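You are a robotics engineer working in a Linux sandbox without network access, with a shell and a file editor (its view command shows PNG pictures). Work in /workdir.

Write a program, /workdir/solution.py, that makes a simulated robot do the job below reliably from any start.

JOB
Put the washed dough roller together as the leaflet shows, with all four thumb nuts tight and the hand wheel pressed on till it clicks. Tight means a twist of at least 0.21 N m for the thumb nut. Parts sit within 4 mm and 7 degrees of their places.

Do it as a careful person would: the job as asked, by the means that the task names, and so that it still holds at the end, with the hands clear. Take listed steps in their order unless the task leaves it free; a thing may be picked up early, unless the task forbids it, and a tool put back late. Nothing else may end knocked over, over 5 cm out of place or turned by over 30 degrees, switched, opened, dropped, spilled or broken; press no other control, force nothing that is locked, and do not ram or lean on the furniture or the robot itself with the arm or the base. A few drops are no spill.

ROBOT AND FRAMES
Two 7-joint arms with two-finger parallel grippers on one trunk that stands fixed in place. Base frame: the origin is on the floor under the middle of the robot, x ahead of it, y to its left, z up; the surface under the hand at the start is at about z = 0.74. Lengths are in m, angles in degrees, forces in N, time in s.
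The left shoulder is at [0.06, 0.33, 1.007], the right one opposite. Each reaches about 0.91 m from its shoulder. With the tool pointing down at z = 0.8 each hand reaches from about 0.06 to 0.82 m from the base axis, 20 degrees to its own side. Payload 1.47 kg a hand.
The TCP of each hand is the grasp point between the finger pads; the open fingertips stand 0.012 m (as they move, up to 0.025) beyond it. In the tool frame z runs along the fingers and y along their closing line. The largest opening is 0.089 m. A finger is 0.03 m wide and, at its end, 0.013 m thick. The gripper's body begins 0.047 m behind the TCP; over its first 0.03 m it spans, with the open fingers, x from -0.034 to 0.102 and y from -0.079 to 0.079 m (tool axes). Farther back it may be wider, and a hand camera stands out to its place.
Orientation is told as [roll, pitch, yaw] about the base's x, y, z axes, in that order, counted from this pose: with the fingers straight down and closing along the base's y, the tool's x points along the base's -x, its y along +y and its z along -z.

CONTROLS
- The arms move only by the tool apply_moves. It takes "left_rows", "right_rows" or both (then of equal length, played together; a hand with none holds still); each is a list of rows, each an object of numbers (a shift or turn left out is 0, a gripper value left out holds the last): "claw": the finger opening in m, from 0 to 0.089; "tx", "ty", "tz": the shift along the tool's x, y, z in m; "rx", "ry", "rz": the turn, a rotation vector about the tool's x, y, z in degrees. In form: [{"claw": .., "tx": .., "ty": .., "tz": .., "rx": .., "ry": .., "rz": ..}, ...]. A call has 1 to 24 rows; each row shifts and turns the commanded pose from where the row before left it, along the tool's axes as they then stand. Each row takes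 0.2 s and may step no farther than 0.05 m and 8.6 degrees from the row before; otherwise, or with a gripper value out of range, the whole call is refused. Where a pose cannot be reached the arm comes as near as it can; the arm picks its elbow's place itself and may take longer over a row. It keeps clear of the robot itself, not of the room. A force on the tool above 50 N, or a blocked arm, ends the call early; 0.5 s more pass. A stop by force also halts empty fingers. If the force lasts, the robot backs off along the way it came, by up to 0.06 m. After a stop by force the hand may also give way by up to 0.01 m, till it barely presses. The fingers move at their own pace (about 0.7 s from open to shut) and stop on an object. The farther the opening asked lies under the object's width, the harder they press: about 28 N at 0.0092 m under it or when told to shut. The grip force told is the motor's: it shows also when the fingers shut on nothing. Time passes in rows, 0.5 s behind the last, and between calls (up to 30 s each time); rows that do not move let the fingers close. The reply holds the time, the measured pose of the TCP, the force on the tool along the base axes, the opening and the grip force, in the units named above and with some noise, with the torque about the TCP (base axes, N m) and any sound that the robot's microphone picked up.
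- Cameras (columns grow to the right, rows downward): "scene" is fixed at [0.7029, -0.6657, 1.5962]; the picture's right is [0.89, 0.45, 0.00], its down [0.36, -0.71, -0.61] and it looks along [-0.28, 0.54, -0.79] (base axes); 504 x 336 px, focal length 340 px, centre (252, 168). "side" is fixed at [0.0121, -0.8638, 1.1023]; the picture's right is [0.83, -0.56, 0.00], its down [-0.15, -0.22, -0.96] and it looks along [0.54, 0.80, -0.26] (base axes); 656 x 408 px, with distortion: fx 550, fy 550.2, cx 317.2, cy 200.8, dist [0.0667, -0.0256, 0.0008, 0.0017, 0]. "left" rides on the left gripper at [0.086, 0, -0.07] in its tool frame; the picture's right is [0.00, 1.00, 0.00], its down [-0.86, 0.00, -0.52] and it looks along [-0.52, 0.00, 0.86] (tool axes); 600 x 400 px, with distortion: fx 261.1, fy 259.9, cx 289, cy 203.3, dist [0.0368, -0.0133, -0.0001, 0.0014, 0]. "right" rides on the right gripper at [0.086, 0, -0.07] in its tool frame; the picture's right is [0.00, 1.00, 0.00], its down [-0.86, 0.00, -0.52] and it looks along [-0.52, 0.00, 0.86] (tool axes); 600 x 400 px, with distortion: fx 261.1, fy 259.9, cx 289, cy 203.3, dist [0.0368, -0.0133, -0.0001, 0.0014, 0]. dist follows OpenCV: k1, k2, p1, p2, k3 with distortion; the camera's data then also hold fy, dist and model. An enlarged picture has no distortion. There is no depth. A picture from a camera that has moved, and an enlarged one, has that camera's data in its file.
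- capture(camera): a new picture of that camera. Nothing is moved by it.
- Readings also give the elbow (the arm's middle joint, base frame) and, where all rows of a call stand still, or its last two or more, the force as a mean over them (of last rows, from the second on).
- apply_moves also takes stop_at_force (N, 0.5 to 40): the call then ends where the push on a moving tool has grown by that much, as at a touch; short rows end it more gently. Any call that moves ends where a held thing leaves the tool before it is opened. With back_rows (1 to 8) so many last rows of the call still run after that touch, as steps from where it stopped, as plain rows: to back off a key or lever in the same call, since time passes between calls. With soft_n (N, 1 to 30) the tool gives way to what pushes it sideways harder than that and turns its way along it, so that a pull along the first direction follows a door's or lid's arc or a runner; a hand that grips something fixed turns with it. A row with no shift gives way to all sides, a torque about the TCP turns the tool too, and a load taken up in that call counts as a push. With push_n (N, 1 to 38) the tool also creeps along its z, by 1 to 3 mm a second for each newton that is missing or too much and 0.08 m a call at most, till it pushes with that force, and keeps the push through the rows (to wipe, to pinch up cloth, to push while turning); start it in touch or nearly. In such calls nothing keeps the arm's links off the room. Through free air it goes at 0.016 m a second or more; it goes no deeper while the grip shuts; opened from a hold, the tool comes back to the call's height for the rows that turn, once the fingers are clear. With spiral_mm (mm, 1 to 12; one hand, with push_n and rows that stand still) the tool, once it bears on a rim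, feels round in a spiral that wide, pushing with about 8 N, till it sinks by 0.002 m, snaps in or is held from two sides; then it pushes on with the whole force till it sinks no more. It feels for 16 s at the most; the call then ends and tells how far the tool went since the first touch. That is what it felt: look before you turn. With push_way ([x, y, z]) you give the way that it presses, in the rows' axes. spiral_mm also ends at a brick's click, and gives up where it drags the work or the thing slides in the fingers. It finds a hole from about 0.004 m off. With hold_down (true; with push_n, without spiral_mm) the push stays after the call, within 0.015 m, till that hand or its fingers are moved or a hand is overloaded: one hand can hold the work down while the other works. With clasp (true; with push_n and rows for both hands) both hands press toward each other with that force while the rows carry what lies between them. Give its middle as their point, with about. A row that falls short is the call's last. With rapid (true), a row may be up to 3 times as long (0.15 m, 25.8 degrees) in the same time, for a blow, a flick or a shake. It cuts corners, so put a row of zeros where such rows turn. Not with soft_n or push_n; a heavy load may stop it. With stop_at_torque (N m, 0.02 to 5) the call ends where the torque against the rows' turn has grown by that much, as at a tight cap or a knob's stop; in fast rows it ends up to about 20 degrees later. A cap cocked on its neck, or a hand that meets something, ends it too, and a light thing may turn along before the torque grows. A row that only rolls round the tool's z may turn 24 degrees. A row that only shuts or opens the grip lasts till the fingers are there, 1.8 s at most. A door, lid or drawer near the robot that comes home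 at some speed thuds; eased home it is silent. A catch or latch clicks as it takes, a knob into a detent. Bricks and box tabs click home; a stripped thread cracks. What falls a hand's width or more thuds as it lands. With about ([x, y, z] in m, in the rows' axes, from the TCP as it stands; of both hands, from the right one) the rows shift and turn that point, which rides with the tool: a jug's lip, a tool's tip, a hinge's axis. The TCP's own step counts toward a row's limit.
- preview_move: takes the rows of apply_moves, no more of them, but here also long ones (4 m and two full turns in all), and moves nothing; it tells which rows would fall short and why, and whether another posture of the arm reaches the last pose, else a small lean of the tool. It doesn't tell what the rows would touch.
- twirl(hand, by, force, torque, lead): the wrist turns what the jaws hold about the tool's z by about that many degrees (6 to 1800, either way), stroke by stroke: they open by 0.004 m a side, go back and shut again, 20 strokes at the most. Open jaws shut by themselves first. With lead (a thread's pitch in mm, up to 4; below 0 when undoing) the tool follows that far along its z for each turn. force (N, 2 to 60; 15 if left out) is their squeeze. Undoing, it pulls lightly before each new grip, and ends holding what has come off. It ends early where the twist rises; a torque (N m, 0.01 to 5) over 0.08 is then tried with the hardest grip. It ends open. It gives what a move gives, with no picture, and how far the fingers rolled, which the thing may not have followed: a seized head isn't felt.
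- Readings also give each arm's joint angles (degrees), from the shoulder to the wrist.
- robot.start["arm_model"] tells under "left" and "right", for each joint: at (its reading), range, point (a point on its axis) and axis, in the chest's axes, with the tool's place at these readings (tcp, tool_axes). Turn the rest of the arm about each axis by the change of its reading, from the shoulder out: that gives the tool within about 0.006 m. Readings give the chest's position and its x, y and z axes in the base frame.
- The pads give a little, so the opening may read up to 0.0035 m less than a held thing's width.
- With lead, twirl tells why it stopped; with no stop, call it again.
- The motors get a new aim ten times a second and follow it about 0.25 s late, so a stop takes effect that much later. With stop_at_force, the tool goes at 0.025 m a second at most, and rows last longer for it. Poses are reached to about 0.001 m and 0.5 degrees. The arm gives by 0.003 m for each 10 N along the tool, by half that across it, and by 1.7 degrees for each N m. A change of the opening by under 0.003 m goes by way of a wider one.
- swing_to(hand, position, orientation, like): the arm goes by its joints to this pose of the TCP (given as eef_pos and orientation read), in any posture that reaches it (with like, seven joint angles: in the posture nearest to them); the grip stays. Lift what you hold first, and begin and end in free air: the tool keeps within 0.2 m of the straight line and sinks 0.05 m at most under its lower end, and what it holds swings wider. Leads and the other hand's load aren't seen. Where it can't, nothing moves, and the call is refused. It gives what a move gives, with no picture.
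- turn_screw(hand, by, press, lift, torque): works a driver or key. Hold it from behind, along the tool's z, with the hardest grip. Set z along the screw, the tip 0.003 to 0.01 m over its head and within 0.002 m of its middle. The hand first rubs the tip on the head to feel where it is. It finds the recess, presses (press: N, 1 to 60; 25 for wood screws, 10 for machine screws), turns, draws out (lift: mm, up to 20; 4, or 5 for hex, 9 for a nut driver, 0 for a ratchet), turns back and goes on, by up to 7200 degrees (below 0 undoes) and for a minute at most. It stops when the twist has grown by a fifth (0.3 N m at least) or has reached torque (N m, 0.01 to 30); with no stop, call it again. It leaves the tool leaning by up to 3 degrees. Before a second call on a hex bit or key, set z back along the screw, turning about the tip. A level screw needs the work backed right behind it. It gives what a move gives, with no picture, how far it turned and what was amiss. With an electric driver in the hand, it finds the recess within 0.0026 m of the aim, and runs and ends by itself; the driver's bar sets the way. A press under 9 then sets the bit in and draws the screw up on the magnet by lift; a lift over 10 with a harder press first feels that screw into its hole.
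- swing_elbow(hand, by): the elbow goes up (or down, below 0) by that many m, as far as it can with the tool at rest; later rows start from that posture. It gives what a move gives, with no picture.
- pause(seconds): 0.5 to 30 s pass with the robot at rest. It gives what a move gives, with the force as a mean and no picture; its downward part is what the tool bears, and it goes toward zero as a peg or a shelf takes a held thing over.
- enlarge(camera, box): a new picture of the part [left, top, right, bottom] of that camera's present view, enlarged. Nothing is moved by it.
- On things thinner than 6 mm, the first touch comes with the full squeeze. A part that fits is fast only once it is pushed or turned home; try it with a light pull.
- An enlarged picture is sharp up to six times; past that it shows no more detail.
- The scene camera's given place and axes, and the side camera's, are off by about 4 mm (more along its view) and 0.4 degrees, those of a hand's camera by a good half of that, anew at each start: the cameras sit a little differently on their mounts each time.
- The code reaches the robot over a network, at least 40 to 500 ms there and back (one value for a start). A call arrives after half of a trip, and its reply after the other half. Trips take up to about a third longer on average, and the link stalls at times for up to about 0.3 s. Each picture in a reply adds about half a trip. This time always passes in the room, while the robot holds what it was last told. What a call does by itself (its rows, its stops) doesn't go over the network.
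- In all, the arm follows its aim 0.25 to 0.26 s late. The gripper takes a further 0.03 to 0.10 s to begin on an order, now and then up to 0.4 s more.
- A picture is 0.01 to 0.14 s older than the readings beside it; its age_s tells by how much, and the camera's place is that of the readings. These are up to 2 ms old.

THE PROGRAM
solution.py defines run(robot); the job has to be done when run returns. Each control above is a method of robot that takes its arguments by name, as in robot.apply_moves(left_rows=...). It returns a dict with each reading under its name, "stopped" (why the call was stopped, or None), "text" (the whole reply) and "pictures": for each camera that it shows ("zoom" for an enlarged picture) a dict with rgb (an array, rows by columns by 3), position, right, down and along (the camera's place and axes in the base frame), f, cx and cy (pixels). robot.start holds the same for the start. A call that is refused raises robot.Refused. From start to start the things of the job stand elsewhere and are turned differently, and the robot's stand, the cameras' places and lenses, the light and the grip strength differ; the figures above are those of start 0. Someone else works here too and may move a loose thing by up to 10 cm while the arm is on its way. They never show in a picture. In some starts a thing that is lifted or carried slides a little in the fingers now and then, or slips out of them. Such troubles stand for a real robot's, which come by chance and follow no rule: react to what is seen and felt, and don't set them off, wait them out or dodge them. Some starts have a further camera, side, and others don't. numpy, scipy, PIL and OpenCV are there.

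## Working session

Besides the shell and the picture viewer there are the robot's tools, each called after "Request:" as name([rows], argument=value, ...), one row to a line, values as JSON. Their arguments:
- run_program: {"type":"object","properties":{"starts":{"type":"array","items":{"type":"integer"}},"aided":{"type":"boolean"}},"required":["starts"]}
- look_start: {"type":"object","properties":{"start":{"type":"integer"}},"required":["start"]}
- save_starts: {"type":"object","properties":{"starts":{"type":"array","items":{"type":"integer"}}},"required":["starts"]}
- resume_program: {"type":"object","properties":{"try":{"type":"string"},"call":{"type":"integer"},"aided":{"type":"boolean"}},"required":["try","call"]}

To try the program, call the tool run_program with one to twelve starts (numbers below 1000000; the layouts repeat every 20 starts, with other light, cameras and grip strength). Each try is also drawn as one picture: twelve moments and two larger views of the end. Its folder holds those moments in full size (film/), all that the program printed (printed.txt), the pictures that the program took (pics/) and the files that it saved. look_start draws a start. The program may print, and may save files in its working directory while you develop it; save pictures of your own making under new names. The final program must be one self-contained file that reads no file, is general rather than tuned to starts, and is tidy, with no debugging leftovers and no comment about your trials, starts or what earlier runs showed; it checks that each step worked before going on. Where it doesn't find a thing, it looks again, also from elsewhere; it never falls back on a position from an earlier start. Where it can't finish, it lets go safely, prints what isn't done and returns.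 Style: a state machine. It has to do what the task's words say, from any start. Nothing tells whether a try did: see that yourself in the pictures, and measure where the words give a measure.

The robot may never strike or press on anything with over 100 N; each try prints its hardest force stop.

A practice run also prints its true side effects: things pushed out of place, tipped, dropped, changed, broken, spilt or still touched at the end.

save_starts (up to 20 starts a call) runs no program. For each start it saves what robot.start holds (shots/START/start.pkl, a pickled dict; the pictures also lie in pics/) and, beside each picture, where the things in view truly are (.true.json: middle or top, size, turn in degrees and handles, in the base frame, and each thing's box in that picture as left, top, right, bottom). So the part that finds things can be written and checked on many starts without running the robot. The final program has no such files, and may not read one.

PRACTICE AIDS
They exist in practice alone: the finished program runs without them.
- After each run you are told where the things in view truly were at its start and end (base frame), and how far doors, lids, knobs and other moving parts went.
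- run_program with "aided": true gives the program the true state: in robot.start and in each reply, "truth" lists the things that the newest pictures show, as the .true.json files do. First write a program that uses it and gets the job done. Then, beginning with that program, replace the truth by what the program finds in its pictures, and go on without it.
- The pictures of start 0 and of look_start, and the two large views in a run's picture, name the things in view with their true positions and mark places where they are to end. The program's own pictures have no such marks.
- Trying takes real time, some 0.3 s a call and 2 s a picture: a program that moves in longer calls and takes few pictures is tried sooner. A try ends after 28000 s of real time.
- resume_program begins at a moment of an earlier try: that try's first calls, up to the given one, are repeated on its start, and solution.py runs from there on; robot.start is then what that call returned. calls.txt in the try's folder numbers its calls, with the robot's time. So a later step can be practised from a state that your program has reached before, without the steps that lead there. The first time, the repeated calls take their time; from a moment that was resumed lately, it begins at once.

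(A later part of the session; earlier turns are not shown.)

Request:
run_program(starts=[270,271,272,273,274,275,276,277,278,279,280,281])

```text
start 270: the program ran to its end; ended at 1489 s after 682 calls; force stops 0; side effects: none; picture: runs/032_start270/film.png
truly, at the start (base frame, m): roller base middle [0.576, -0.01, 0.821], turned -91.0 degrees; steel roller middle [0.482, 0.302, 0.769], turned -175.0 degrees; wooden roller middle [0.556, 0.319, 0.769], turned -175.0 degrees; side frame middle [0.66, -0.19, 0.81], turned -90.0 degrees; gap block middle [0.77, -0.053, 0.756], turned -115.0 degrees; top block middle [0.671, -0.417, 0.762], turned 76.0 degrees; top bar middle [0.708, 0.407, 0.761], turned -175.0 degrees; feed table middle [0.606, 0.474, 0.762], turned -177.0 degrees; side frame middle [0.66, -0.26, 0.81], turned -90.0 degrees; gap block middle [0.572, -0.46, 0.754], turned 111.0 degrees; top block middle [0.563, -0.188, 0.762], turned -55.0 degrees; top bar middle [0.721, 0.258, 0.761], turned -175.0 degrees; feed table middle [0.642, 0.245, 0.762], turned -85.0 degrees; hand wheel middle [0.661, -0.362, 0.775], turned 178.0 degrees; thumb nut middle [0.441, -0.197, 0.749], turned -155.0 degrees; thumb nut middle [0.471, -0.394, 0.756], turned -104.0 degrees
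truly, at the end (base frame, m): roller base middle [0.576, -0.01, 0.821], turned -91.0 degrees; steel roller middle [0.576, -0.019, 0.794], turned 179.0 degrees; wooden roller middle [0.576, -0.01, 0.841], turned 180.0 degrees; side frame middle [0.575, -0.095, 0.815], turned -90.0 degrees; gap block middle [0.575, -0.095, 0.818], turned -90.0 degrees; top block middle [0.576, 0.075, 0.862], turned 90.0 degrees; top bar middle [0.576, -0.096, 0.882], turned 89.0 degrees; feed table middle [0.63, -0.01, 0.817], turned 89.0 degrees; side frame middle [0.577, 0.075, 0.815], turned -91.0 degrees; gap block middle [0.576, 0.076, 0.818], turned 89.0 degrees; top block middle [0.575, -0.095, 0.862], turned -90.0 degrees; top bar middle [0.577, 0.075, 0.882], turned -90.0 degrees; feed table middle [0.522, -0.01, 0.817], turned -91.0 degrees; hand wheel middle [0.575, -0.133, 0.794], turned 0.0 degrees; thumb nut middle [0.611, -0.095, 0.894], turned -89.0 degrees; thumb nut middle [0.613, 0.075, 0.894], turned -110.0 degrees
Trouble in trying to take the part: the gap block is no longer there
The dough roller is put together.
sim 1489 s, real 2638 s, cpu 145 s, 682 calls, 293 MB

start 271: the program ran to its end; ended at 2303 s after 1034 calls; force stops 0; side effects: none; picture: runs/032_start271/film.png
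truly, at the start (base frame, m): roller base middle [0.508, -0.039, 0.821], turned -174.0 degrees; steel roller middle [0.381, 0.3, 0.769], turned -180.0 degrees; wooden roller middle [0.456, 0.31, 0.769], turned -180.0 degrees; side frame middle [0.555, -0.177, 0.81], turned -91.0 degrees; gap block middle [0.523, -0.462, 0.756], turned -42.0 degrees; top block middle [0.587, -0.424, 0.758], turned -140.0 degrees; top bar middle [0.615, 0.385, 0.761], turned -180.0 degrees; feed table middle [0.712, 0.39, 0.753], turned 79.0 degrees; side frame middle [0.554, -0.247, 0.81], turned -91.0 degrees; gap block middle [0.363, -0.461, 0.756], turned 109.0 degrees; top block middle [0.665, -0.29, 0.753], turned -169.0 degrees; top bar middle [0.615, 0.235, 0.761], turned -180.0 degrees; feed table middle [0.535, 0.229, 0.762], turned -90.0 degrees; hand wheel middle [0.552, -0.349, 0.775], turned 177.0 degrees; thumb nut middle [0.449, -0.221, 0.756], turned 102.0 degrees; thumb nut middle [0.388, -0.159, 0.756], turned 6.0 degrees
truly, at the end (base frame, m): roller base middle [0.508, -0.039, 0.821], turned -174.0 degrees; steel roller middle [0.498, -0.041, 0.794], turned 96.0 degrees; wooden roller middle [0.507, -0.039, 0.841], turned -84.0 degrees; side frame middle [0.423, -0.048, 0.815], turned 6.0 degrees; gap block middle [0.423, -0.048, 0.818], turned 6.0 degrees; top block middle [0.593, -0.03, 0.862], turned 6.0 degrees; top bar middle [0.592, -0.03, 0.882], turned 6.0 degrees; feed table middle [0.502, 0.014, 0.817], turned 6.0 degrees; side frame middle [0.593, -0.03, 0.815], turned 6.0 degrees; gap block middle [0.593, -0.03, 0.818], turned -174.0 degrees; top block middle [0.423, -0.048, 0.862], turned 6.0 degrees; top bar middle [0.424, -0.048, 0.882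], turned -174.0 degrees; feed table middle [0.514, -0.093, 0.817], turned -174.0 degrees; hand wheel middle [0.552, -0.349, 0.775], turned 177.0 degrees; thumb nut middle [0.414, -0.247, 0.763], turned 91.0 degrees; thumb nut middle [0.427, -0.084, 0.894], turned 24.0 degrees
Trouble in trying to bring it before its seat: the top block has left the fingers
Trouble in trying to bring it before its seat: the top bar has left the fingers
Trouble in trying to choose the next part and look at it closely: the top bar is not where it was seen
Trouble in trying to choose the next part and look at it closely: the top bar is not where it was seen
Trouble in trying to choose the next part and look at it closely: the top bar is not where it was seen
Trouble in trying to choose the next part and look at it closely: the top bar is not where it was seen
Trouble in trying to choose the next part and look at it closely: the top bar is not where it was seen
Trouble in trying to move a neighbour out of the part's way: there is no way to bring the top bar to its seat
Trouble in trying to choose the next part and look at it closely: the top bar is not where it was seen
Trouble in trying to bring it before its seat: the thumb nut has left the fingers
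Trouble in trying to choose the hand, the grip and the seat: the right hand did not get there (out of reach)
Trouble in trying to choose the hand, the grip and the seat: the right hand did not get there (out of reach)
Trouble in trying to choose the hand, the grip and the seat: the right hand did not get there (out of reach)
Trouble in trying to choose the hand, the grip and the seat: the right hand did not get there (out of reach)
Trouble in trying to choose the hand, the grip and the seat: the right hand did not get there (out of reach)
Trouble in trying to choose the hand, the grip and the seat: the right hand did not get there (out of reach)
Trouble in trying to choose the hand, the grip and the seat: the right hand did not get there (out of reach)
Trouble in trying to choose the hand, the grip and the seat: the right hand did not get there (out of reach)
Trouble in trying to choose the hand, the grip and the seat: the right hand did not get there (out of reach)
Trouble in trying to take the hands away: the right hand did not get there (out of reach)
Not done: 3 x thumb nut
Not done: 1 x hand wheel
sim 2302 s, real 3637 s, cpu 436 s, 1034 calls, 301 MB

start 272: the program ran to its end; ended at 1437 s after 652 calls; force stops 0; side effects: none; picture: runs/032_start272/film.png
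truly, at the start (base frame, m): roller base middle [0.528, 0.113, 0.821], turned -156.0 degrees; steel roller middle [0.381, 0.4, 0.769], turned -180.0 degrees; wooden roller middle [0.456, 0.41, 0.769], turned -180.0 degrees; side frame middle [0.56, -0.09, 0.81], turned -90.0 degrees; gap block middle [0.342, 0.058, 0.756], turned -37.0 degrees; top block middle [0.415, -0.285, 0.762], turned 176.0 degrees; top bar middle [0.615, 0.485, 0.761], turned -180.0 degrees; feed table middle [0.765, 0.479, 0.753], turned 30.0 degrees; side frame middle [0.56, -0.16, 0.81], turned -90.0 degrees; gap block middle [0.647, -0.047, 0.757], turned 151.0 degrees; top block middle [0.321, -0.241, 0.753], turned 132.0 degrees; top bar middle [0.615, 0.335, 0.761], turned -180.0 degrees; feed table middle [0.535, 0.329, 0.762], turned -90.0 degrees; hand wheel middle [0.561, -0.262, 0.775], turned 178.0 degrees; thumb nut middle [0.384, -0.029, 0.747], turned -166.0 degrees; thumb nut middle [0.34, -0.359, 0.747], turned -108.0 degrees
truly, at the end (base frame, m): roller base middle [0.528, 0.113, 0.821], turned -156.0 degrees; steel roller middle [0.519, 0.109, 0.794], turned 114.0 degrees; wooden roller middle [0.53, 0.113, 0.841], turned 114.0 degrees; side frame middle [0.449, 0.079, 0.815], turned -156.0 degrees; gap block middle [0.45, 0.079, 0.818], turned 24.0 degrees; top block middle [0.606, 0.148, 0.862], turned -156.0 degrees; top bar middle [0.605, 0.148, 0.882], turned 24.0 degrees; feed table middle [0.55, 0.064, 0.817], turned 24.0 degrees; side frame middle [0.606, 0.148, 0.815], turned -156.0 degrees; gap block middle [0.606, 0.148, 0.818], turned 24.0 degrees; top block middle [0.45, 0.079, 0.862], turned -156.0 degrees; top bar middle [0.45, 0.078, 0.882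], turned 24.0 degrees; feed table middle [0.506, 0.162, 0.817], turned -156.0 degrees; hand wheel middle [0.414, 0.062, 0.794], turned 106.0 degrees; thumb nut middle [0.62, 0.115, 0.894], turned -116.0 degrees; thumb nut middle [0.591, 0.181, 0.894], turned -56.0 degrees
Trouble in trying to take the part: the fingers did not close on the gap block as they should
Trouble in trying to choose the next part and look at it closely: the thumb nut is not where it was seen
The dough roller is put together.
sim 1437 s, real 2548 s, cpu 86 s, 652 calls, 252 MB

start 273: the program ran to its end; ended at 1247 s after 578 calls; force stops 0; side effects: none; picture: runs/032_start273/film.png
truly, at the start (base frame, m): roller base middle [0.375, 0.045, 0.821], turned -13.0 degrees; steel roller middle [0.331, 0.3, 0.769], turned -180.0 degrees; wooden roller middle [0.406, 0.31, 0.769], turned -180.0 degrees; side frame middle [0.51, -0.19, 0.81], turned -90.0 degrees; gap block middle [0.536, 0.109, 0.756], turned -64.0 degrees; top block middle [0.443, -0.332, 0.762], turned 178.0 degrees; top bar middle [0.565, 0.385, 0.761], turned -180.0 degrees; feed table middle [0.485, 0.391, 0.762], turned -90.0 degrees; side frame middle [0.51, -0.26, 0.81], turned -90.0 degrees; gap block middle [0.38, -0.299, 0.765], turned -176.0 degrees; top block middle [0.617, -0.463, 0.753], turned 81.0 degrees; top bar middle [0.565, 0.235, 0.761], turned -180.0 degrees; feed table middle [0.485, 0.229, 0.762], turned -90.0 degrees; hand wheel middle [0.511, -0.362, 0.775], turned 178.0 degrees; thumb nut middle [0.455, -0.129, 0.747], turned 6.0 degrees; thumb nut middle [0.556, -0.088, 0.747], turned -51.0 degrees
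truly, at the end (base frame, m): roller base middle [0.375, 0.045, 0.821], turned -13.0 degrees; steel roller middle [0.384, 0.043, 0.794], turned -103.0 degrees; wooden roller middle [0.375, 0.045, 0.841], turned -103.0 degrees; side frame middle [0.292, 0.063, 0.815], turned -13.0 degrees; gap block middle [0.291, 0.063, 0.818], turned -13.0 degrees; top block middle [0.292, 0.064, 0.862], turned 167.0 degrees; top bar middle [0.458, 0.026, 0.882], turned -12.0 degrees; feed table middle [0.387, 0.097, 0.817], turned 167.0 degrees; side frame middle [0.458, 0.026, 0.815], turned -13.0 degrees; gap block middle [0.458, 0.026, 0.818], turned 167.0 degrees; top block middle [0.458, 0.026, 0.862], turned 167.0 degrees; top bar middle [0.292, 0.063, 0.882], turned 167.0 degrees; feed table middle [0.362, -0.008, 0.817], turned 167.0 degrees; hand wheel middle [0.496, 0.017, 0.794], turned 78.0 degrees; thumb nut middle [0.45, -0.009, 0.894], turned 39.0 degrees; thumb nut middle [0.466, 0.061, 0.894], turned -55.0 degrees
Trouble in trying to take the part: the gap block is no longer there
The dough roller is put together.
sim 1247 s, real 2374 s, cpu 102 s, 578 calls, 259 MB

start 274: the program ran to its end; ended at 1527 s after 632 calls; force stops 0; side effects: none; picture: runs/032_start274/film.png
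truly, at the start (base frame, m): roller base middle [0.489, 0.131, 0.821], turned -2.0 degrees; steel roller middle [0.431, 0.45, 0.769], turned -180.0 degrees; wooden roller middle [0.506, 0.46, 0.769], turned -180.0 degrees; side frame middle [0.61, -0.04, 0.81], turned -90.0 degrees; gap block middle [0.509, -0.135, 0.765], turned -23.0 degrees; top block middle [0.583, 0.017, 0.753], turned 117.0 degrees; top bar middle [0.665, 0.535, 0.761], turned -180.0 degrees; feed table middle [0.585, 0.541, 0.762], turned -90.0 degrees; side frame middle [0.61, -0.11, 0.81], turned -90.0 degrees; gap block middle [0.659, 0.039, 0.756], turned 114.0 degrees; top block middle [0.382, -0.206, 0.754], turned 54.0 degrees; top bar middle [0.665, 0.385, 0.761], turned -180.0 degrees; feed table middle [0.684, 0.193, 0.753], turned -87.0 degrees; hand wheel middle [0.611, -0.212, 0.775], turned 178.0 degrees; thumb nut middle [0.391, -0.117, 0.749], turned 111.0 degrees; thumb nut middle [0.711, 0.011, 0.747], turned 95.0 degrees
truly, at the end (base frame, m): roller base middle [0.489, 0.131, 0.821], turned -2.0 degrees; steel roller middle [0.478, 0.131, 0.794], turned 88.0 degrees; wooden roller middle [0.491, 0.13, 0.841], turned 88.0 degrees; side frame middle [0.403, 0.134, 0.815], turned -2.0 degrees; gap block middle [0.575, 0.128, 0.818], turned -2.0 degrees; top block middle [0.404, 0.135, 0.862], turned 178.0 degrees; top bar middle [0.573, 0.128, 0.882], turned -2.0 degrees; feed table middle [0.486, 0.077, 0.817], turned 178.0 degrees; side frame middle [0.574, 0.128, 0.815], turned 178.0 degrees; gap block middle [0.404, 0.135, 0.818], turned -2.0 degrees; top block middle [0.575, 0.128, 0.862], turned -2.0 degrees; top bar middle [0.404, 0.135, 0.882], turned -2.0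 degrees; feed table middle [0.491, 0.185, 0.817], turned 178.0 degrees; hand wheel middle [0.363, 0.135, 0.794], turned 87.0 degrees; thumb nut middle [0.402, 0.098, 0.894], turned 118.0 degrees; thumb nut middle [0.575, 0.164, 0.894], turned 66.0 degrees
Trouble in trying to move a neighbour out of the part's way: there is no way to bring the top bar to its seat
The dough roller is put together.
sim 1527 s, real 2645 s, cpu 89 s, 632 calls, 244 MB

start 275: the program ran to its end; ended at 1521 s after 696 calls; force stops 0; side effects: none; picture: runs/032_start275/film.png
truly, at the start (base frame, m): roller base middle [0.383, 0.183, 0.821], turned -157.0 degrees; steel roller middle [0.334, 0.467, 0.769], turned 178.0 degrees; wooden roller middle [0.409, 0.475, 0.769], turned 178.0 degrees; side frame middle [0.51, -0.04, 0.81], turned -90.0 degrees; gap block middle [0.411, -0.273, 0.765], turned -10.0 degrees; top block middle [0.453, -0.176, 0.762], turned 171.0 degrees; top bar middle [0.571, 0.544, 0.761], turned 178.0 degrees; feed table middle [0.499, 0.568, 0.762], turned -106.0 degrees; side frame middle [0.51, -0.11, 0.81], turned -90.0 degrees; gap block middle [0.405, -0.059, 0.765], turned -74.0 degrees; top block middle [0.283, -0.224, 0.754], turned -96.0 degrees; top bar middle [0.566, 0.394, 0.761], turned 178.0 degrees; feed table middle [0.486, 0.391, 0.762], turned -92.0 degrees; hand wheel middle [0.51, -0.212, 0.775], turned 178.0 degrees; thumb nut middle [0.652, -0.205, 0.747], turned -48.0 degrees; thumb nut middle [0.3, -0.319, 0.747], turned -38.0 degrees
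truly, at the end (base frame, m): roller base middle [0.383, 0.183, 0.821], turned -157.0 degrees; steel roller middle [0.375, 0.179, 0.794], turned 113.0 degrees; wooden roller middle [0.384, 0.183, 0.841], turned 113.0 degrees; side frame middle [0.304, 0.15, 0.815], turned -157.0 degrees; gap block middle [0.462, 0.217, 0.818], turned 23.0 degrees; top block middle [0.305, 0.15, 0.862], turned -157.0 degrees; top bar middle [0.461, 0.215, 0.882], turned 22.0 degrees; feed table middle [0.363, 0.232, 0.817], turned -157.0 degrees; side frame middle [0.461, 0.216, 0.815], turned -157.0 degrees; gap block middle [0.305, 0.15, 0.818], turned 23.0 degrees; top block middle [0.462, 0.216, 0.862], turned -157.0 degrees; top bar middle [0.306, 0.15, 0.882], turned 23.0 degrees; feed table middle [0.404, 0.132, 0.817], turned -157.0 degrees; hand wheel middle [0.269, 0.134, 0.794], turned 112.0 degrees; thumb nut middle [0.291, 0.183, 0.894], turned -3.0 degrees; thumb nut middle [0.448, 0.249, 0.894], turned -12.0 degrees
Trouble in trying to bring it before its seat: the side frame has left the fingers
Trouble in trying to see that the part sits right: the side frame is not in its seat
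Trouble in trying to bring it before its seat: the gap block has left the fingers
The dough roller is put together.
sim 1521 s, real 2695 s, cpu 97 s, 696 calls, 280 MB

start 276: the program ran to its end; ended at 1543 s after 658 calls; force stops 0; side effects: none; picture: runs/032_start276/film.png
truly, at the start (base frame, m): roller base middle [0.458, 0.18, 0.821], turned 178.0 degrees; steel roller middle [0.381, 0.45, 0.769], turned -180.0 degrees; wooden roller middle [0.456, 0.46, 0.769], turned -180.0 degrees; side frame middle [0.56, -0.04, 0.81], turned -90.0 degrees; gap block middle [0.358, 0.012, 0.758], turned 60.0 degrees; top block middle [0.608, 0.024, 0.753], turned -17.0 degrees; top bar middle [0.615, 0.535, 0.761], turned -180.0 degrees; feed table middle [0.535, 0.541, 0.762], turned -90.0 degrees; side frame middle [0.56, -0.11, 0.81], turned -90.0 degrees; gap block middle [0.422, -0.304, 0.756], turned -122.0 degrees; top block middle [0.454, -0.098, 0.762], turned -138.0 degrees; top bar middle [0.615, 0.385, 0.761], turned -180.0 degrees; feed table middle [0.546, 0.337, 0.762], turned 90.0 degrees; hand wheel middle [0.561, -0.212, 0.775], turned 178.0 degrees; thumb nut middle [0.348, -0.312, 0.747], turned 98.0 degrees; thumb nut middle [0.496, -0.263, 0.756], turned 89.0 degrees
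truly, at the end (base frame, m): roller base middle [0.458, 0.18, 0.821], turned 178.0 degrees; steel roller middle [0.449, 0.18, 0.794], turned 88.0 degrees; wooden roller middle [0.459, 0.18, 0.841], turned 88.0 degrees; side frame middle [0.373, 0.183, 0.815], turned -2.0 degrees; gap block middle [0.373, 0.183, 0.818], turned -2.0 degrees; top block middle [0.373, 0.183, 0.862], turned -2.0 degrees; top bar middle [0.542, 0.176, 0.882], turned -2.0 degrees; feed table middle [0.461, 0.233, 0.817], turned 178.0 degrees; side frame middle [0.543, 0.177, 0.815], turned 178.0 degrees; gap block middle [0.544, 0.177, 0.818], turned 178.0 degrees; top block middle [0.543, 0.177, 0.862], turned 178.0 degrees; top bar middle [0.373, 0.182, 0.882], turned -2.0 degrees; feed table middle [0.456, 0.126, 0.817], turned -2.0 degrees; hand wheel middle [0.335, 0.184, 0.794], turned -92.0 degrees; thumb nut middle [0.544, 0.213, 0.894], turned 116.0 degrees; thumb nut middle [0.542, 0.141, 0.894], turned 138.0 degrees
Trouble in trying to take the part: the fingers did not close on the thumb nut as they should
Trouble in trying to choose the next part and look at it closely: the hand wheel is not where it was seen
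The dough roller is put together.
sim 1542 s, real 2646 s, cpu 85 s, 658 calls, 257 MB

start 277: the program ran to its end; ended at 1176 s after 615 calls; force stops 0; side effects: none; picture: runs/032_start277/film.png
truly, at the start (base frame, m): roller base middle [0.465, 0.037, 0.821], turned -76.0 degrees; steel roller middle [0.432, 0.358, 0.769], turned -173.0 degrees; wooden roller middle [0.505, 0.377, 0.769], turned -173.0 degrees; side frame middle [0.61, -0.14, 0.81], turned -90.0 degrees; gap block middle [0.658, -0.037, 0.756], turned -88.0 degrees; top block middle [0.477, -0.218, 0.762], turned -166.0 degrees; top bar middle [0.654, 0.471, 0.761], turned -173.0 degrees; feed table middle [0.574, 0.467, 0.762], turned -83.0 degrees; side frame middle [0.61, -0.21, 0.81], turned -90.0 degrees; gap block middle [0.606, 0.034, 0.756], turned -47.0 degrees; top block middle [0.411, -0.32, 0.762], turned -57.0 degrees; top bar middle [0.672, 0.322, 0.761], turned -173.0 degrees; feed table middle [0.593, 0.306, 0.762], turned -83.0 degrees; hand wheel middle [0.611, -0.312, 0.775], turned 178.0 degrees; thumb nut middle [0.445, -0.384, 0.749], turned -136.0 degrees; thumb nut middle [0.551, -0.406, 0.747], turned 141.0 degrees
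truly, at the end (base frame, m): roller base middle [0.465, 0.037, 0.821], turned -76.0 degrees; steel roller middle [0.468, 0.029, 0.794], turned -166.0 degrees; wooden roller middle [0.466, 0.038, 0.841], turned -166.0 degrees; side frame middle [0.486, -0.045, 0.815], turned -76.0 degrees; gap block middle [0.444, 0.121, 0.818], turned -76.0 degrees; top block middle [0.444, 0.12, 0.862], turned -76.0 degrees; top bar middle [0.486, -0.046, 0.882], turned 104.0 degrees; feed table middle [0.412, 0.023, 0.817], turned -76.0 degrees; side frame middle [0.444, 0.12, 0.815], turned -76.0 degrees; gap block middle [0.486, -0.044, 0.818], turned -76.0 degrees; top block middle [0.486, -0.045, 0.862], turned -76.0 degrees; top bar middle [0.445, 0.12, 0.882], turned -76.0 degrees; feed table middle [0.518, 0.051, 0.817], turned -76.0 degrees; hand wheel middle [0.495, -0.082, 0.794], turned -167.0 degrees; thumb nut middle [0.479, 0.129, 0.894], turned -52.0 degrees; thumb nut middle [0.409, 0.111, 0.894], turned -102.0 degrees
Trouble in trying to take the part: the gap block is no longer there
Trouble in trying to bring it before its seat: the top block has left the fingers
The dough roller is put together.
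sim 1176 s, real 2237 s, cpu 86 s, 615 calls, 273 MB

start 278: the program ran to its end; ended at 1175 s after 580 calls; force stops 0; side effects: none; picture: runs/032_start278/film.png
truly, at the start (base frame, m): roller base middle [0.427, 0.085, 0.821], turned -91.0 degrees; steel roller middle [0.331, 0.4, 0.769], turned -180.0 degrees; wooden roller middle [0.406, 0.41, 0.769], turned -180.0 degrees; side frame middle [0.504, -0.089, 0.81], turned -90.0 degrees; gap block middle [0.277, 0.188, 0.756], turned 48.0 degrees; top block middle [0.31, -0.135, 0.762], turned 54.0 degrees; top bar middle [0.565, 0.485, 0.761], turned -180.0 degrees; feed table middle [0.485, 0.491, 0.762], turned -90.0 degrees; side frame middle [0.504, -0.159, 0.81], turned -90.0 degrees; gap block middle [0.299, 0.134, 0.756], turned -75.0 degrees; top block middle [0.428, -0.366, 0.753], turned 37.0 degrees; top bar middle [0.565, 0.335, 0.761], turned -180.0 degrees; feed table middle [0.566, 0.055, 0.753], turned 82.0 degrees; hand wheel middle [0.504, -0.261, 0.775], turned 177.0 degrees; thumb nut middle [0.372, -0.364, 0.747], turned -108.0 degrees; thumb nut middle [0.603, -0.061, 0.747], turned 17.0 degrees
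truly, at the end (base frame, m): roller base middle [0.427, 0.085, 0.821], turned -91.0 degrees; steel roller middle [0.427, 0.075, 0.794], turned 179.0 degrees; wooden roller middle [0.426, 0.085, 0.841], turned -1.0 degrees; side frame middle [0.428, 0.169, 0.815], turned -91.0 degrees; gap block middle [0.425, 0.0, 0.818], turned 89.0 degrees; top block middle [0.428, 0.169, 0.862], turned 89.0 degrees; top bar middle [0.427, 0.0, 0.882], turned 89.0 degrees; feed table middle [0.482, 0.084, 0.817], turned -91.0 degrees; side frame middle [0.425, -0.001, 0.815], turned -91.0 degrees; gap block middle [0.428, 0.17, 0.818], turned 89.0 degrees; top block middle [0.425, 0.0, 0.862], turned 89.0 degrees; top bar middle [0.428, 0.17, 0.882], turned 89.0 degrees; feed table middle [0.373, 0.084, 0.817], turned 90.0 degrees; hand wheel middle [0.425, -0.04, 0.794], turned 61.0 degrees; thumb nut middle [0.464, 0.169, 0.894], turned -13.0 degrees; thumb nut middle [0.39, 0.0, 0.894], turned 10.0 degrees
Trouble in trying to take the part: the fingers did not close on the top block as they should
The dough roller is put together.
sim 1175 s, real 2215 s, cpu 70 s, 580 calls, 254 MB

start 279: the program ran to its end; ended at 1215 s after 617 calls; force stops 0; side effects: none; picture: runs/032_start279/film.png
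truly, at the start (base frame, m): roller base middle [0.431, 0.146, 0.821], turned 87.0 degrees; steel roller middle [0.282, 0.471, 0.769], turned 178.0 degrees; wooden roller middle [0.357, 0.478, 0.769], turned 178.0 degrees; side frame middle [0.46, -0.04, 0.81], turned -90.0 degrees; gap block middle [0.34, -0.076, 0.765], turned -24.0 degrees; top block middle [0.546, -0.25, 0.754], turned -66.0 degrees; top bar middle [0.52, 0.546, 0.761], turned 178.0 degrees; feed table middle [0.44, 0.556, 0.762], turned -92.0 degrees; side frame middle [0.46, -0.11, 0.81], turned -90.0 degrees; gap block middle [0.309, -0.018, 0.765], turned -4.0 degrees; top block middle [0.23, -0.058, 0.754], turned 52.0 degrees; top bar middle [0.513, 0.396, 0.761], turned 178.0 degrees; feed table middle [0.433, 0.394, 0.762], turned -92.0 degrees; hand wheel middle [0.46, -0.212, 0.775], turned 178.0 degrees; thumb nut middle [0.443, -0.283, 0.752], turned -110.0 degrees; thumb nut middle [0.387, -0.268, 0.756], turned 1.0 degrees
truly, at the end (base frame, m): roller base middle [0.431, 0.146, 0.821], turned 87.0 degrees; steel roller middle [0.43, 0.137, 0.794], turned 177.0 degrees; wooden roller middle [0.43, 0.146, 0.841], turned -3.0 degrees; side frame middle [0.436, 0.231, 0.815], turned -93.0 degrees; gap block middle [0.426, 0.062, 0.818], turned -93.0 degrees; top block middle [0.427, 0.062, 0.862], turned -93.0 degrees; top bar middle [0.426, 0.061, 0.882], turned 87.0 degrees; feed table middle [0.377, 0.149, 0.817], turned -92.0 degrees; side frame middle [0.426, 0.061, 0.815], turned -93.0 degrees; gap block middle [0.435, 0.232, 0.818], turned 87.0 degrees; top block middle [0.436, 0.231, 0.862], turned 87.0 degrees; top bar middle [0.435, 0.23, 0.882], turned 87.0 degrees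; feed table middle [0.485, 0.142, 0.817], turned -93.0 degrees; hand wheel middle [0.424, 0.022, 0.794], turned -3.0 degrees; thumb nut middle [0.399, 0.233, 0.894], turned 97.0 degrees; thumb nut middle [0.39, 0.063, 0.894], turned 53.0 degrees
The dough roller is put together.
sim 1215 s, real 2390 s, cpu 104 s, 617 calls, 296 MB

start 280: the program ran to its end; ended at 1109 s after 581 calls; force stops 0; side effects: none; picture: runs/032_start280/film.png
truly, at the start (base frame, m): roller base middle [0.379, -0.058, 0.821], turned 95.0 degrees; steel roller middle [0.381, 0.25, 0.769], turned -180.0 degrees; wooden roller middle [0.456, 0.26, 0.769], turned -180.0 degrees; side frame middle [0.56, -0.24, 0.81], turned -90.0 degrees; gap block middle [0.469, -0.375, 0.765], turned -102.0 degrees; top block middle [0.732, -0.353, 0.753], turned -149.0 degrees; top bar middle [0.615, 0.335, 0.761], turned -180.0 degrees; feed table middle [0.734, 0.276, 0.753], turned 73.0 degrees; side frame middle [0.56, -0.31, 0.81], turned -90.0 degrees; gap block middle [0.518, -0.172, 0.756], turned 53.0 degrees; top block middle [0.424, -0.296, 0.762], turned 27.0 degrees; top bar middle [0.615, 0.185, 0.761], turned -180.0 degrees; feed table middle [0.537, 0.288, 0.762], turned -99.0 degrees; hand wheel middle [0.561, -0.412, 0.775], turned 178.0 degrees; thumb nut middle [0.69, -0.294, 0.747], turned -169.0 degrees; thumb nut middle [0.575, -0.117, 0.747], turned -59.0 degrees
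truly, at the end (base frame, m): roller base middle [0.379, -0.058, 0.821], turned 95.0 degrees; steel roller middle [0.377, -0.049, 0.794], turned 5.0 degrees; wooden roller middle [0.379, -0.059, 0.841], turned -175.0 degrees; side frame middle [0.385, -0.143, 0.815], turned -85.0 degrees; gap block middle [0.371, 0.026, 0.818], turned -85.0 degrees; top block middle [0.371, 0.027, 0.862], turned -85.0 degrees; top bar middle [0.385, -0.143, 0.882], turned 94.0 degrees; feed table middle [0.324, -0.063, 0.817], turned 95.0 degrees; side frame middle [0.371, 0.027, 0.815], turned -85.0 degrees; gap block middle [0.385, -0.144, 0.818], turned 95.0 degrees; top block middle [0.386, -0.143, 0.862], turned 94.0 degrees; top bar middle [0.372, 0.027, 0.882], turned -85.0 degrees; feed table middle [0.433, -0.053, 0.817], turned -86.0 degrees; hand wheel middle [0.368, 0.065, 0.794], turned 1.0 degrees; thumb nut middle [0.336, 0.024, 0.894], turned 148.0 degrees; thumb nut middle [0.35, -0.146, 0.894], turned -45.0 degrees
The dough roller is put together.
sim 1109 s, real 2156 s, cpu 67 s, 581 calls, 228 MB

start 281: the program ran to its end; ended at 1201 s after 583 calls; force stops 0; side effects: none; picture: runs/032_start281/film.png
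truly, at the start (base frame, m): roller base middle [0.49, 0.089, 0.821], turned 12.0 degrees; steel roller middle [0.381, 0.4, 0.769], turned -180.0 degrees; wooden roller middle [0.456, 0.41, 0.769], turned -180.0 degrees; side frame middle [0.56, -0.09, 0.81], turned -90.0 degrees; gap block middle [0.562, -0.348, 0.756], turned -31.0 degrees; top block middle [0.324, -0.01, 0.753], turned 41.0 degrees; top bar middle [0.615, 0.485, 0.761], turned -180.0 degrees; feed table middle [0.535, 0.491, 0.762], turned -90.0 degrees; side frame middle [0.56, -0.16, 0.81], turned -90.0 degrees; gap block middle [0.474, -0.065, 0.765], turned 168.0 degrees; top block middle [0.321, -0.224, 0.753], turned -73.0 degrees; top bar middle [0.615, 0.335, 0.761], turned -180.0 degrees; feed table middle [0.492, 0.27, 0.762], turned 179.0 degrees; hand wheel middle [0.561, -0.262, 0.775], turned 178.0 degrees; thumb nut middle [0.325, -0.072, 0.747], turned 134.0 degrees; thumb nut middle [0.47, -0.241, 0.756], turned -93.0 degrees
truly, at the end (base frame, m): roller base middle [0.49, 0.088, 0.821], turned 12.0 degrees; steel roller middle [0.482, 0.086, 0.794], turned 102.0 degrees; wooden roller middle [0.492, 0.088, 0.841], turned 102.0 degrees; side frame middle [0.407, 0.071, 0.815], turned -168.0 degrees; gap block middle [0.574, 0.106, 0.818], turned 12.0 degrees; top block middle [0.407, 0.071, 0.862], turned 12.0 degrees; top bar middle [0.573, 0.105, 0.882], turned 12.0 degrees; feed table middle [0.48, 0.141, 0.817], turned -168.0 degrees; side frame middle [0.574, 0.106, 0.815], turned -168.0 degrees; gap block middle [0.408, 0.071, 0.818], turned -168.0 degrees; top block middle [0.574, 0.106, 0.862], turned -168.0 degrees; top bar middle [0.407, 0.071, 0.882], turned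 12.0 degrees; feed table middle [0.501, 0.037, 0.817], turned -168.0 degrees; hand wheel middle [0.369, 0.063, 0.794], turned 101.0 degrees; thumb nut middle [0.414, 0.036, 0.894], turned 151.0 degrees; thumb nut middle [0.58, 0.07, 0.894], turned -87.0 degrees
Trouble in trying to take the part: the feed table is no longer there
The dough roller is put together.
sim 1201 s, real 2308 s, cpu 75 s, 583 calls, 246 MB
```

```bash
cd /workdir; grep -n "TROUBLE" runs/032_start271/log.txt | cut -c1-150; n=$(grep -n "TROUBLE plan" runs/032_start271/log.txt | head -1 | cut -d: -f1); sed -n "$((n-14)),$((n+45))p" runs/032_start271/log.txt | sed -e "s/'hand': '[a-z]*', //" -e 's/\([0-9]\.[0-9][0-9][0-9]\)[0-9]*/\1/g' -e 's/  */ /g' | cut -c1-420
```

```text
358:  512.2   821 #258 TROUBLE carry Dropped('the top block has left the fingers')
464:  666.8  1034 #343 TROUBLE carry Dropped('the top bar has left the fingers')
501:  809.7  1260 #393 TROUBLE choose Trouble('the top bar is not where it was seen')
535:  937.8  1438 #440 TROUBLE choose Trouble('the top bar is not where it was seen')
569: 1071.6  1677 #487 TROUBLE choose Trouble('the top bar is not where it was seen')
603: 1203.1  1906 #534 TROUBLE choose Trouble('the top bar is not where it was seen')
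638: 1327.7  2132 #582 TROUBLE choose Trouble('the top bar is not where it was seen')
675: 1443.5  2302 #629 TROUBLE clear Trouble('there is no way to bring the top bar to its seat')
709: 1565.8  2481 #676 TROUBLE choose Trouble('the top bar is not where it was seen')
882: 1862.8  3026 #819 TROUBLE carry Dropped('the thumb nut has left the fingers')
933: 1960.9  3168 #868 TROUBLE plan Trouble('the right hand did not get there (out of reach)')
959: 2008.6  3233 #892 TROUBLE plan Trouble('the right hand did not get there (out of reach)')
984: 2054.0  3293 #916 TROUBLE plan Trouble('the right hand did not get there (out of reach)')
1008: 2098.5  3354 #938 TROUBLE plan Trouble('the right hand did not get there (out of reach)')
1028: 2139.5  3412 #956 TROUBLE plan Trouble('the right hand did not get there (out of reach)')
1049: 2186.6  3479 #976 TROUBLE plan Trouble('the right hand did not get there (out of reach)')
1069: 2223.8  3530 #994 TROUBLE plan Trouble('the right hand did not get there (out of reach)')
1089: 2260.2  3579 #1012 TROUBLE plan Trouble('the right hand did not get there (out of reach)')
1110: 2300.3  3635 #1032 TROUBLE plan Trouble('the right hand did not get there (out of reach)')
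1115: 2302.4  3637 #1034 TROUBLE finish Trouble('the right hand did not get there (out of reach)')
 1936.6 3129 #857 r 7r p[ 473.6 -189.5 931.1] o[ -2. 62. -150.6] F[-0.3 -0.2 -0.1] T[-0.01, 0.01, 0.01] w29.1 e[ 3. -37.5 129.8] 
 1941.0 3137 #858 r 17r p[ 438.1 -243.8 932.1] o[ -0.6 -29.9 -179.4] F[ 0. 0.4 -0. ] T[0.01, -0.02, 0.0] w29.1 e[ 30.2 -35.3 117.6] 
 1942.9 3141 #859 r 6r p[ 433.1 -244.2 834.7] o[ 0.3 -30.3 179.8] F[ 0.4 -0.2 -0.6] T[0.0, -0.04, 0.01] w29.1 e[ 32.9 -37.9 112.6] 
 1945.9 3147 #860 r 7r {'stop_at_force': 3} p[ 435.1 -245.8 788.9] o[ 0. -29.9 179.9] F[0.2 0.2 0. ] T[0.01, 0.01, 0.01] w29.1 e[ 33.8 -38.3 109.9] 
 1948.3 3151 #861 r 13r {'stop_at_force': 3} p[ 434.3 -246.4 779.4] o[ 0. -29.9 179.8] F[0.1 0.6 0. ] T[0.01, 0.02, -0.01] w29.1 e[ 33.9 -38.3 109.9] stopped in row 8 (right hand): the force on the tool changed by as much as was asked; the commanded pose now lies on the row's line, as far along as the tool got 
 1949.6 3153 #862 r 1r p[ 434.3 -246.4 779.3] o[ 0. -29.9 179.9] F[0. 0. 0.2] T[-0.04, -0.01, 0.02] w39.3 e[ 34.1 -38.3 109.6] 
 1951.8 3155 #863 r 7r p[ 435. -245.6 824.3] o[ 0. -29.9 179.9] F[0.1 0.1 0.3] T[0.0, -0.02, -0.06] w39.3 e[ 33.3 -38.6 111.3] 
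 1951.8 3155 #863 CHOOSE thumb nut
 1954.3 3158 #864 r 8r p[ 358.2 -257.9 982.6] o[ 0.2 0. -166.8] F[-0.3 0.2 0.2] T[-0.04, -0.01, 0.02] w39.3 e[ 14.5 -42.9 127.3] 
 1956.9 3162 #866 r 7r p[ 279.8 -216.9 952.3] o[ 0. 0.1 -127.2] F[-0.1 0. 0.1] T[-0.01, -0.03, 0.02] w39.3 e[ 16.5 -46.5 125.4] 
 1956.9 3164 #867 fit either_way_up thumb nut v[278, 279] sup 0.52 n 181 d[-0. 0. 0.2] r[-0.1 0.1 -0. ] 
 1956.9 3164 #867 orient thumb nut v[278, 279] sup 0.65/0.57 n 180 d[-0.2 -0.4 -0.2] z[ 0.1 10. 0.1] 0.3s
 1956.9 3164 #867 PLAN thumb nut
 1960.9 3168 #868 r 13r p[ 247.5 -457.6 1058.6] o[ 0.2 0.2 -157.9] F[-0.7 0.3 -0.5] T[-0.02, 0.01, -0.02] w39.3 e[ -0.5 -53.6 121.4] right hand out of reach, approached as far as the arm can: row 10 (row 10: joint 6, 7 at its end (1 is at the shoulder); short by 0.02 m and 2.0 degrees) 
 1960.9 3168 #868 TROUBLE plan Trouble('the right hand did not get there (out of reach)')
 1960.9 3168 #868 RECOVER thumb nut
 1961.9 3169 #869 r 3r p[ 248.1 -456.6 1060.7] o[ 0.2 0.1 -158.3] F[-0.6 -0.2 0.4] T[-0.04, 0.0, -0.01] w39.3 e[ -0.6 -53.4 121.4] right hand out of reach, approached as far as the arm can: row 1 (row 1: joint 6, 7 at its end (1 is at the shoulder); short by 0.009 m and 0.0 degrees) 
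 1961.9 3169 #869 SURVEY thumb nut
 1962.9 3170 #870 r 12r p[ 255.8 -452.9 1058. ] o[ 0.1 0.4 -155.9] F[ 0.4 0.2 -0.7] T[0.0, 0.01, -0.04] w39.3 e[ 0.3 -53.7 121.2] right hand out of reach, approached as far as the arm can: row 1 (row 1: joint 6, 7 at its end (1 is at the shoulder); short by 0.016 m and 5.0 degrees) 
 1966.2 3174 #871 r 12r p[ 493.1 -314.6 1053.5] o[ 0.1 9.9 169.7] F[ 0.2 -0.1 0.3] T[0.01, 0.02, 0.02] w39.3 e[ 20.1 -41.5 125.5] 
 1967.6 3175 #872 r 1r p[ 492.9 -314.6 1053.6] o[ 0.1 9.9 169.8] F[-0.1 -0.1 -0.1] T[-0.01, 0.0, 0.05] w88.5 e[ 20.1 -41.5 125.5] 
 1970.6 3179 #874 r 13r p[ 496.4 -136. 1055.4] o[ -2.7 1.4 113. ] F[0.2 0.2 0.2] T[-0.01, 0.02, 0.0] w88.5 e[ 27.7 -29.9 120.8] right hand out of reach, approached as far as the arm can: row 8 (row 8: joint 1, 6 at its end (1 is at the shoulder); short by 0.005 m and 1.0 degrees) 
 1971.6 3180 #875 r 15r p[ 495.8 -131.9 1053.8] o[ -2.7 1.4 117. ] F[-0.4 0.7 -0.3] T[0.04, -0.01, -0.02] w88.5 e[ 27.8 -29.5 120.6] right hand out of reach, approached as far as the arm can: row 1 (row 1: joint 1, 6 at its end (1 is at the shoulder); short by 0.007 m and 4.0 degrees) 
 1973.0 3182 #876 r 24r p[ 492.8 -123.6 1051.9] o[ -2.5 3. 131.5] F[ 0.3 1.2 -0.1] T[0.01, -0.01, 0.01] w88.5 e[ 28.1 -29.7 120.5] right hand out of reach, approached as far as the arm can: row 3 (row 3: joint 1, 6 at its end (1 is at the shoulder); short by 0.006 m and 7.0 degrees) 
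 1975.3 3185 #877 r 7r p[ 503.3 -147.3 1053.4] o[ -0.5 1.8 168.2] F[ 0.2 -0.1 0.2] T[0.05, -0.03, -0.03] w88.5 e[ 28.5 -30.4 119.8] 
 1979.1 3189 #878 r 17r p[ 258.9 -476.4 1074. ] o[ 0.1 0.7 -165.4] F[-0.3 0.5 0.3] T[-0.02, 0.03, 0.0] w88.5 e[ -0.1 -52.3 122.7] right hand out of reach, approached as far as the arm can: row 15 (row 15: joint 6, 7 at its end (1 is at the shoulder); short by 0.031 m and 2.0 degrees) 
 1981.8 3193 #879 l 0r {'position': [0.490, 0.235, 1.053], 'orientation': [0.0, 9.999, -169.999], 'like': [14.308, -14.899, 1.908e-14, 120.626, -4.551, 65.209, 25.890]} p[ 490.9 235.8 1054.3] o[ 0. 9.9 -169.9] F[-0.5 0.2 -0.7] T[0.04, 0.0, 0.0] w88.4 e[ 3.7 33.4 130.2] 
 1985.2 3198 #881 l 0r {'position': [0.5, -0.013, 1.054], 'orientation': [0.0, -1.272e-14, -90.0], 'like': [38.003, 16.183, -8.348e-15, 82.092, 0.001, 81.727, 128.002]} p[ 500.1 -13.7 1054.8] o[ -0.2 0. -89.9] F[0.4 0. 0.3] T[-0.01, 0.01, 0.02] w88.5 e[ 16.7 25.5 127.2] 
 1988.9 3203 #883 l 0r {'position': [0.515, -0.065, 1.050], 'orientation': [0.0, -5.000, 150.0], 'like': [40.564, 33.700, -8.746e-15, 55.636, 0.922, 95.582, 10.614]} p[ 515. -65.1 1050.8] o[ -0.1 -4.8 150.2] F[ 0.3 -0.1 0. ] T[-0.01, 0.01, -0.02] w88.6 e[ 21.8 19.6 122.5] 
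 1992.5 3208 #885 l 0r {'position': [0.488, -0.091, 1.037], 'orientation': [-3.180e-15, -15.000, 30.000], 'like': [50.138, 22.514, -1.859e-14, 77.686, -15.132, 77.606, -96.880]} p[ 488.3 -91.6 1037.6] o[ -0.1 -15.2 30. ] F[ 0.8 -0.1 -0.3] T[0.01, 0.02, -0.02] w88.9 e[ 16.6 20.8 125.8] 
 1992.5 3209 #886 fit find_base base v5 sup 0.54 n 320 d[-0.4 -0.2 0. ] r[ 0. 0. -0.1] 
 1992.5 3211 #886 scene [('base', [507, -39, 746]), ('hand wheel', [554, -339, 775]), ('thumb nut', [358, -341, 756]), ('thumb nut', [446, -409, 756]), ('thumb nut', [410, -249, 756])] front 0.298
 1992.5 3211 #886 CHOOSE thumb nut
 1997.6 3216 #887 l 0r {'position': [0.24, 0.410, 1.08], 'orientation': [0.0, 0.0, 144.223], 'like': [-24.203, -55.552, -2.708e-14, 139.919, -0.002, 95.637, -59.979]} p[ 239.7 411.2 1079.9] o[ -0.1 0.1 144.2] F[-0.3 0.6 0.1] T[-0.02, -0.05, -0.02] w88.2 e[-13.7 25. 121.4] 
 2000.4 3220 #888 r 10r p[ 376.4 -289.1 975.2] o[ -0.3 -0.3 -126.7] F[0.5 0.5 0. ] T[0.0, 0.0, 0.01] w88.5 e[ 18.9 -49.2 122.1] 
 2003.4 3224 #890 r 8r p[ 381.6 -389.1 944.8] o[ -0.3 0.1 -166.9] F[ 0.1 -0.5 0.1] T[-0.02, -0.03, 0.01] w88.5 e[ 13.5 -50.9 122.9] 
 2003.4 3225 #891 fit either_way_up thumb nut v[285, 286] sup 0.57 n 165 d[-0.2 -0. 0.3] r[ 2.5 1.2 -0. ] 
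 2003.4 3225 #891 orient thumb nut v[285, 286] sup 0.66/0.58 n 170 d[3.8 2.4 6.6] z[1.6 9.9 0.2] 0.3s
 2003.4 3225 #891 PLAN thumb nut
 2008.6 3233 #892 r 10r p[ 257.7 -483.5 1062.1] o[ 0.1 0.3 -164.2] F[0.5 0.1 0.7] T[0.0, 0.02, 0.02] w88.5 e[ -0.4 -53.3 121.7] right hand out of reach, approached as far as the arm can: row 7 (row 7: joint 6, 7 at its end (1 is at the shoulder); short by 0.004 m and 0.0 degrees) 
 2008.6 3233 #892 TROUBLE plan Trouble('the right hand did not get there (out of reach)')
 2008.6 3233 #892 RECOVER thumb nut
 2009.6 3234 #893 r 3r p[ 259.1 -483.1 1064.1] o[ 0.1 0.1 -164.2] F[0.7 0.3 0.1] T[-0.01, -0.01, 0.01] w88.5 e[ -0.4 -53.3 121.7] right hand out of reach, approached as far as the arm can: row 1 (row 1: joint 6, 7 at its end (1 is at the shoulder); short by 0.008 m and 0.0 degrees) 
 2009.6 3234 #893 SURVEY thumb nut
 2010.8 3236 #894 r 15r p[ 277.5 -474. 1061.1] o[ 0.9 0.3 -160.4] F[1. 0. 0.9] T[0.05, 0.02, -0.04] w88.5 e[ 2. -53.6 121.6] right hand out of reach, approached as far as the arm can: row 1 (row 1: joint 6, 7 at its end (1 is at the shoulder); short by 0.01 m and 2.0 degrees) 
 2013.0 3238 #895 r 7r p[ 403.8 -427. 1054.9] o[ 0.2 8. -149.7] F[ 0.2 -0.4 0.3] T[0.01, 0.03, 0.02] w88.5 e[ 13.3 -54.5 120.3] 
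 2017.2 3244 #897 r 14r p[ 398.8 -156.8 1057. ] o[ 0.1 5. 120.2] F[0.3 0.4 0.2] T[0.0, 0.0, -0.02] w88.5 e[ 19.1 -33.1 127.2] 
 2019.3 3247 #899 r 9r p[ 466. -115.2 1055.6] o[ -0.4 4.4 137.3] F[ 0.1 -0.9 -0.4] T[0.01, 0.03, -0.02] w88.5 e[ 26.4 -29.5 121.9] right hand out of reach, approached as far as the arm can: row 4 (row 4: joint 1, 6 at its end (1 is at the shoulder); short by 0.026 m and 6.0 degrees) 
 2020.5 3249 #900 r 24r p[ 470.9 -116.3 1054. ] o[ -0.1 4.7 144.8] F[ 0.1 0.6 -0.1] T[-0.03, -0.02, 0.02] w88.5 e[ 27.3 -29.7 121.7] right hand out of reach, approached as far as the arm can: row 2 (row 2: joint 1, 6 at its end (1 is at the shoulder); short by 0.007 m and 8.0 degrees) 
 2021.5 3250 #901 r 1r p[ 470.9 -116.6 1053.9] o[ -0.1 4.7 144.7] F[-0.3 0.2 -0.2] T[-0.01, 0.03, 0.02] w88.5 e[ 27.3 -29.7 121.7] 
 2025.3 3254 #902 r 17r p[ 254.1 -475.4 1078.5] o[ 0.5 0.2 -166.4] F[ 0.3 0.2 -0.2] T[-0.01, 0.01, 0.01] w88.5 e[ -0.8 -51.6 123. ] right hand out of reach, approached as far as the arm can: row 15 (row 15: joint 6, 7 at its end (1 is at the shoulder); short by 0.028 m and 3.0 degrees) 
 2027.6 3256 #903 l 0r {'position': [0.403, 0.350, 1.054], 'orientation': [0.0, 7.999, 150.0], 'like': [-6.445, -31.962, -5.218e-15, 133.489, 4.980, 72.090, -37.711]} p[ 403.4 350.5 1054.8] o[ -0.1 8.1 149.8] F[ 0.2 -0.9 -0.2] T[0.01, -0.02, 0.02] w88.2 e[ -5. 31.9 128.5] 
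 2031.8 3262 #905 l 0r {'position': [0.398, 0.078, 1.055], 'orientation': [0.0, 4.999, -120.000], 'like': [39.244, -10.636, 2.484e-15, 113.749, -5.052, 77.741, 100.354]} p[ 397.5 79.2 1055.4] o[ 0.1 5.1 -119.8] F[-0.2 1.8 0. ] T[-0.02, -0.02, 0.0] w88.2 e[ 5.6 32.9 130.4] 
 2034.2 3265 #907 l 0r {'position': [0.557, -0.019, 1.055], 'orientation': [0.0, 4.999, -160.0], 'like': [36.731, 25.279, 1.172e-14, 69.597, -4.213, 82.399, 57.189]} p[ 557.3 -19.5 1055. ] o[ -0.2 4.8 -160.1] F[ 0.5 0.2 -0.4] T[0.0, 0.0, 0.02] w88.8 e[ 20.2 22.7 124.8] 
 2038.8 3271 #909 l 0r {'position': [0.602, 0.032, 1.042], 'orientation': [0.0, -12.000, 49.999], 'like': [33.332, 28.555, -8.299e-15, 67.173, -12.004, 83.016, -95.332]} p[ 601.7 32.9 1042.3] o[ 0. -11.9 49.8] F[ 0.4 -0.8 -0.4] T[0.01, -0.03, -0.03] w88.4 e[ 21.5 23.1 124. ] 
 2038.8 3272 #910 fit find_base base v6 sup 0.51 n 356 d[ 0.1 -0.1 0. ] r[0. 0. 0.] 
 2038.8 3274 #910 scene [('base', [508, -39, 746]), ('hand wheel', [554, -335, 775]), ('thumb nut', [358, -339, 756]), ('thumb nut', [442, -409, 756]), ('thumb nut', [412, -247, 756])] front 0.298
 2038.8 3274 #910 CHOOSE thumb nut
 2045.0 3280 #911 l 0r {'position': [0.24, 0.410, 1.08], 'orientation': [0.0, -1.272e-14, 144.186], 'like': [-24.166, -55.563, 7.106e-15, 139.923, -0.002, 95.644, -59.979]} p[ 240.1 410.3 1080.8] o[ 0.1 -0.2 144.1] F[0.6 0.7 0.3] T[0.01, 0.0, 0.01] w88.5 e[-13.6 25. 121.8] 
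 2048.0 3284 #912 r 11r p[ 382.9 -291.8 977.5] o[ 0.2 0. -126.9] F[0.2 0.1 0.1] T[0.03, 0.02, -0.02] w88.5 e[ 19.1 -49.2 121.9] 
```

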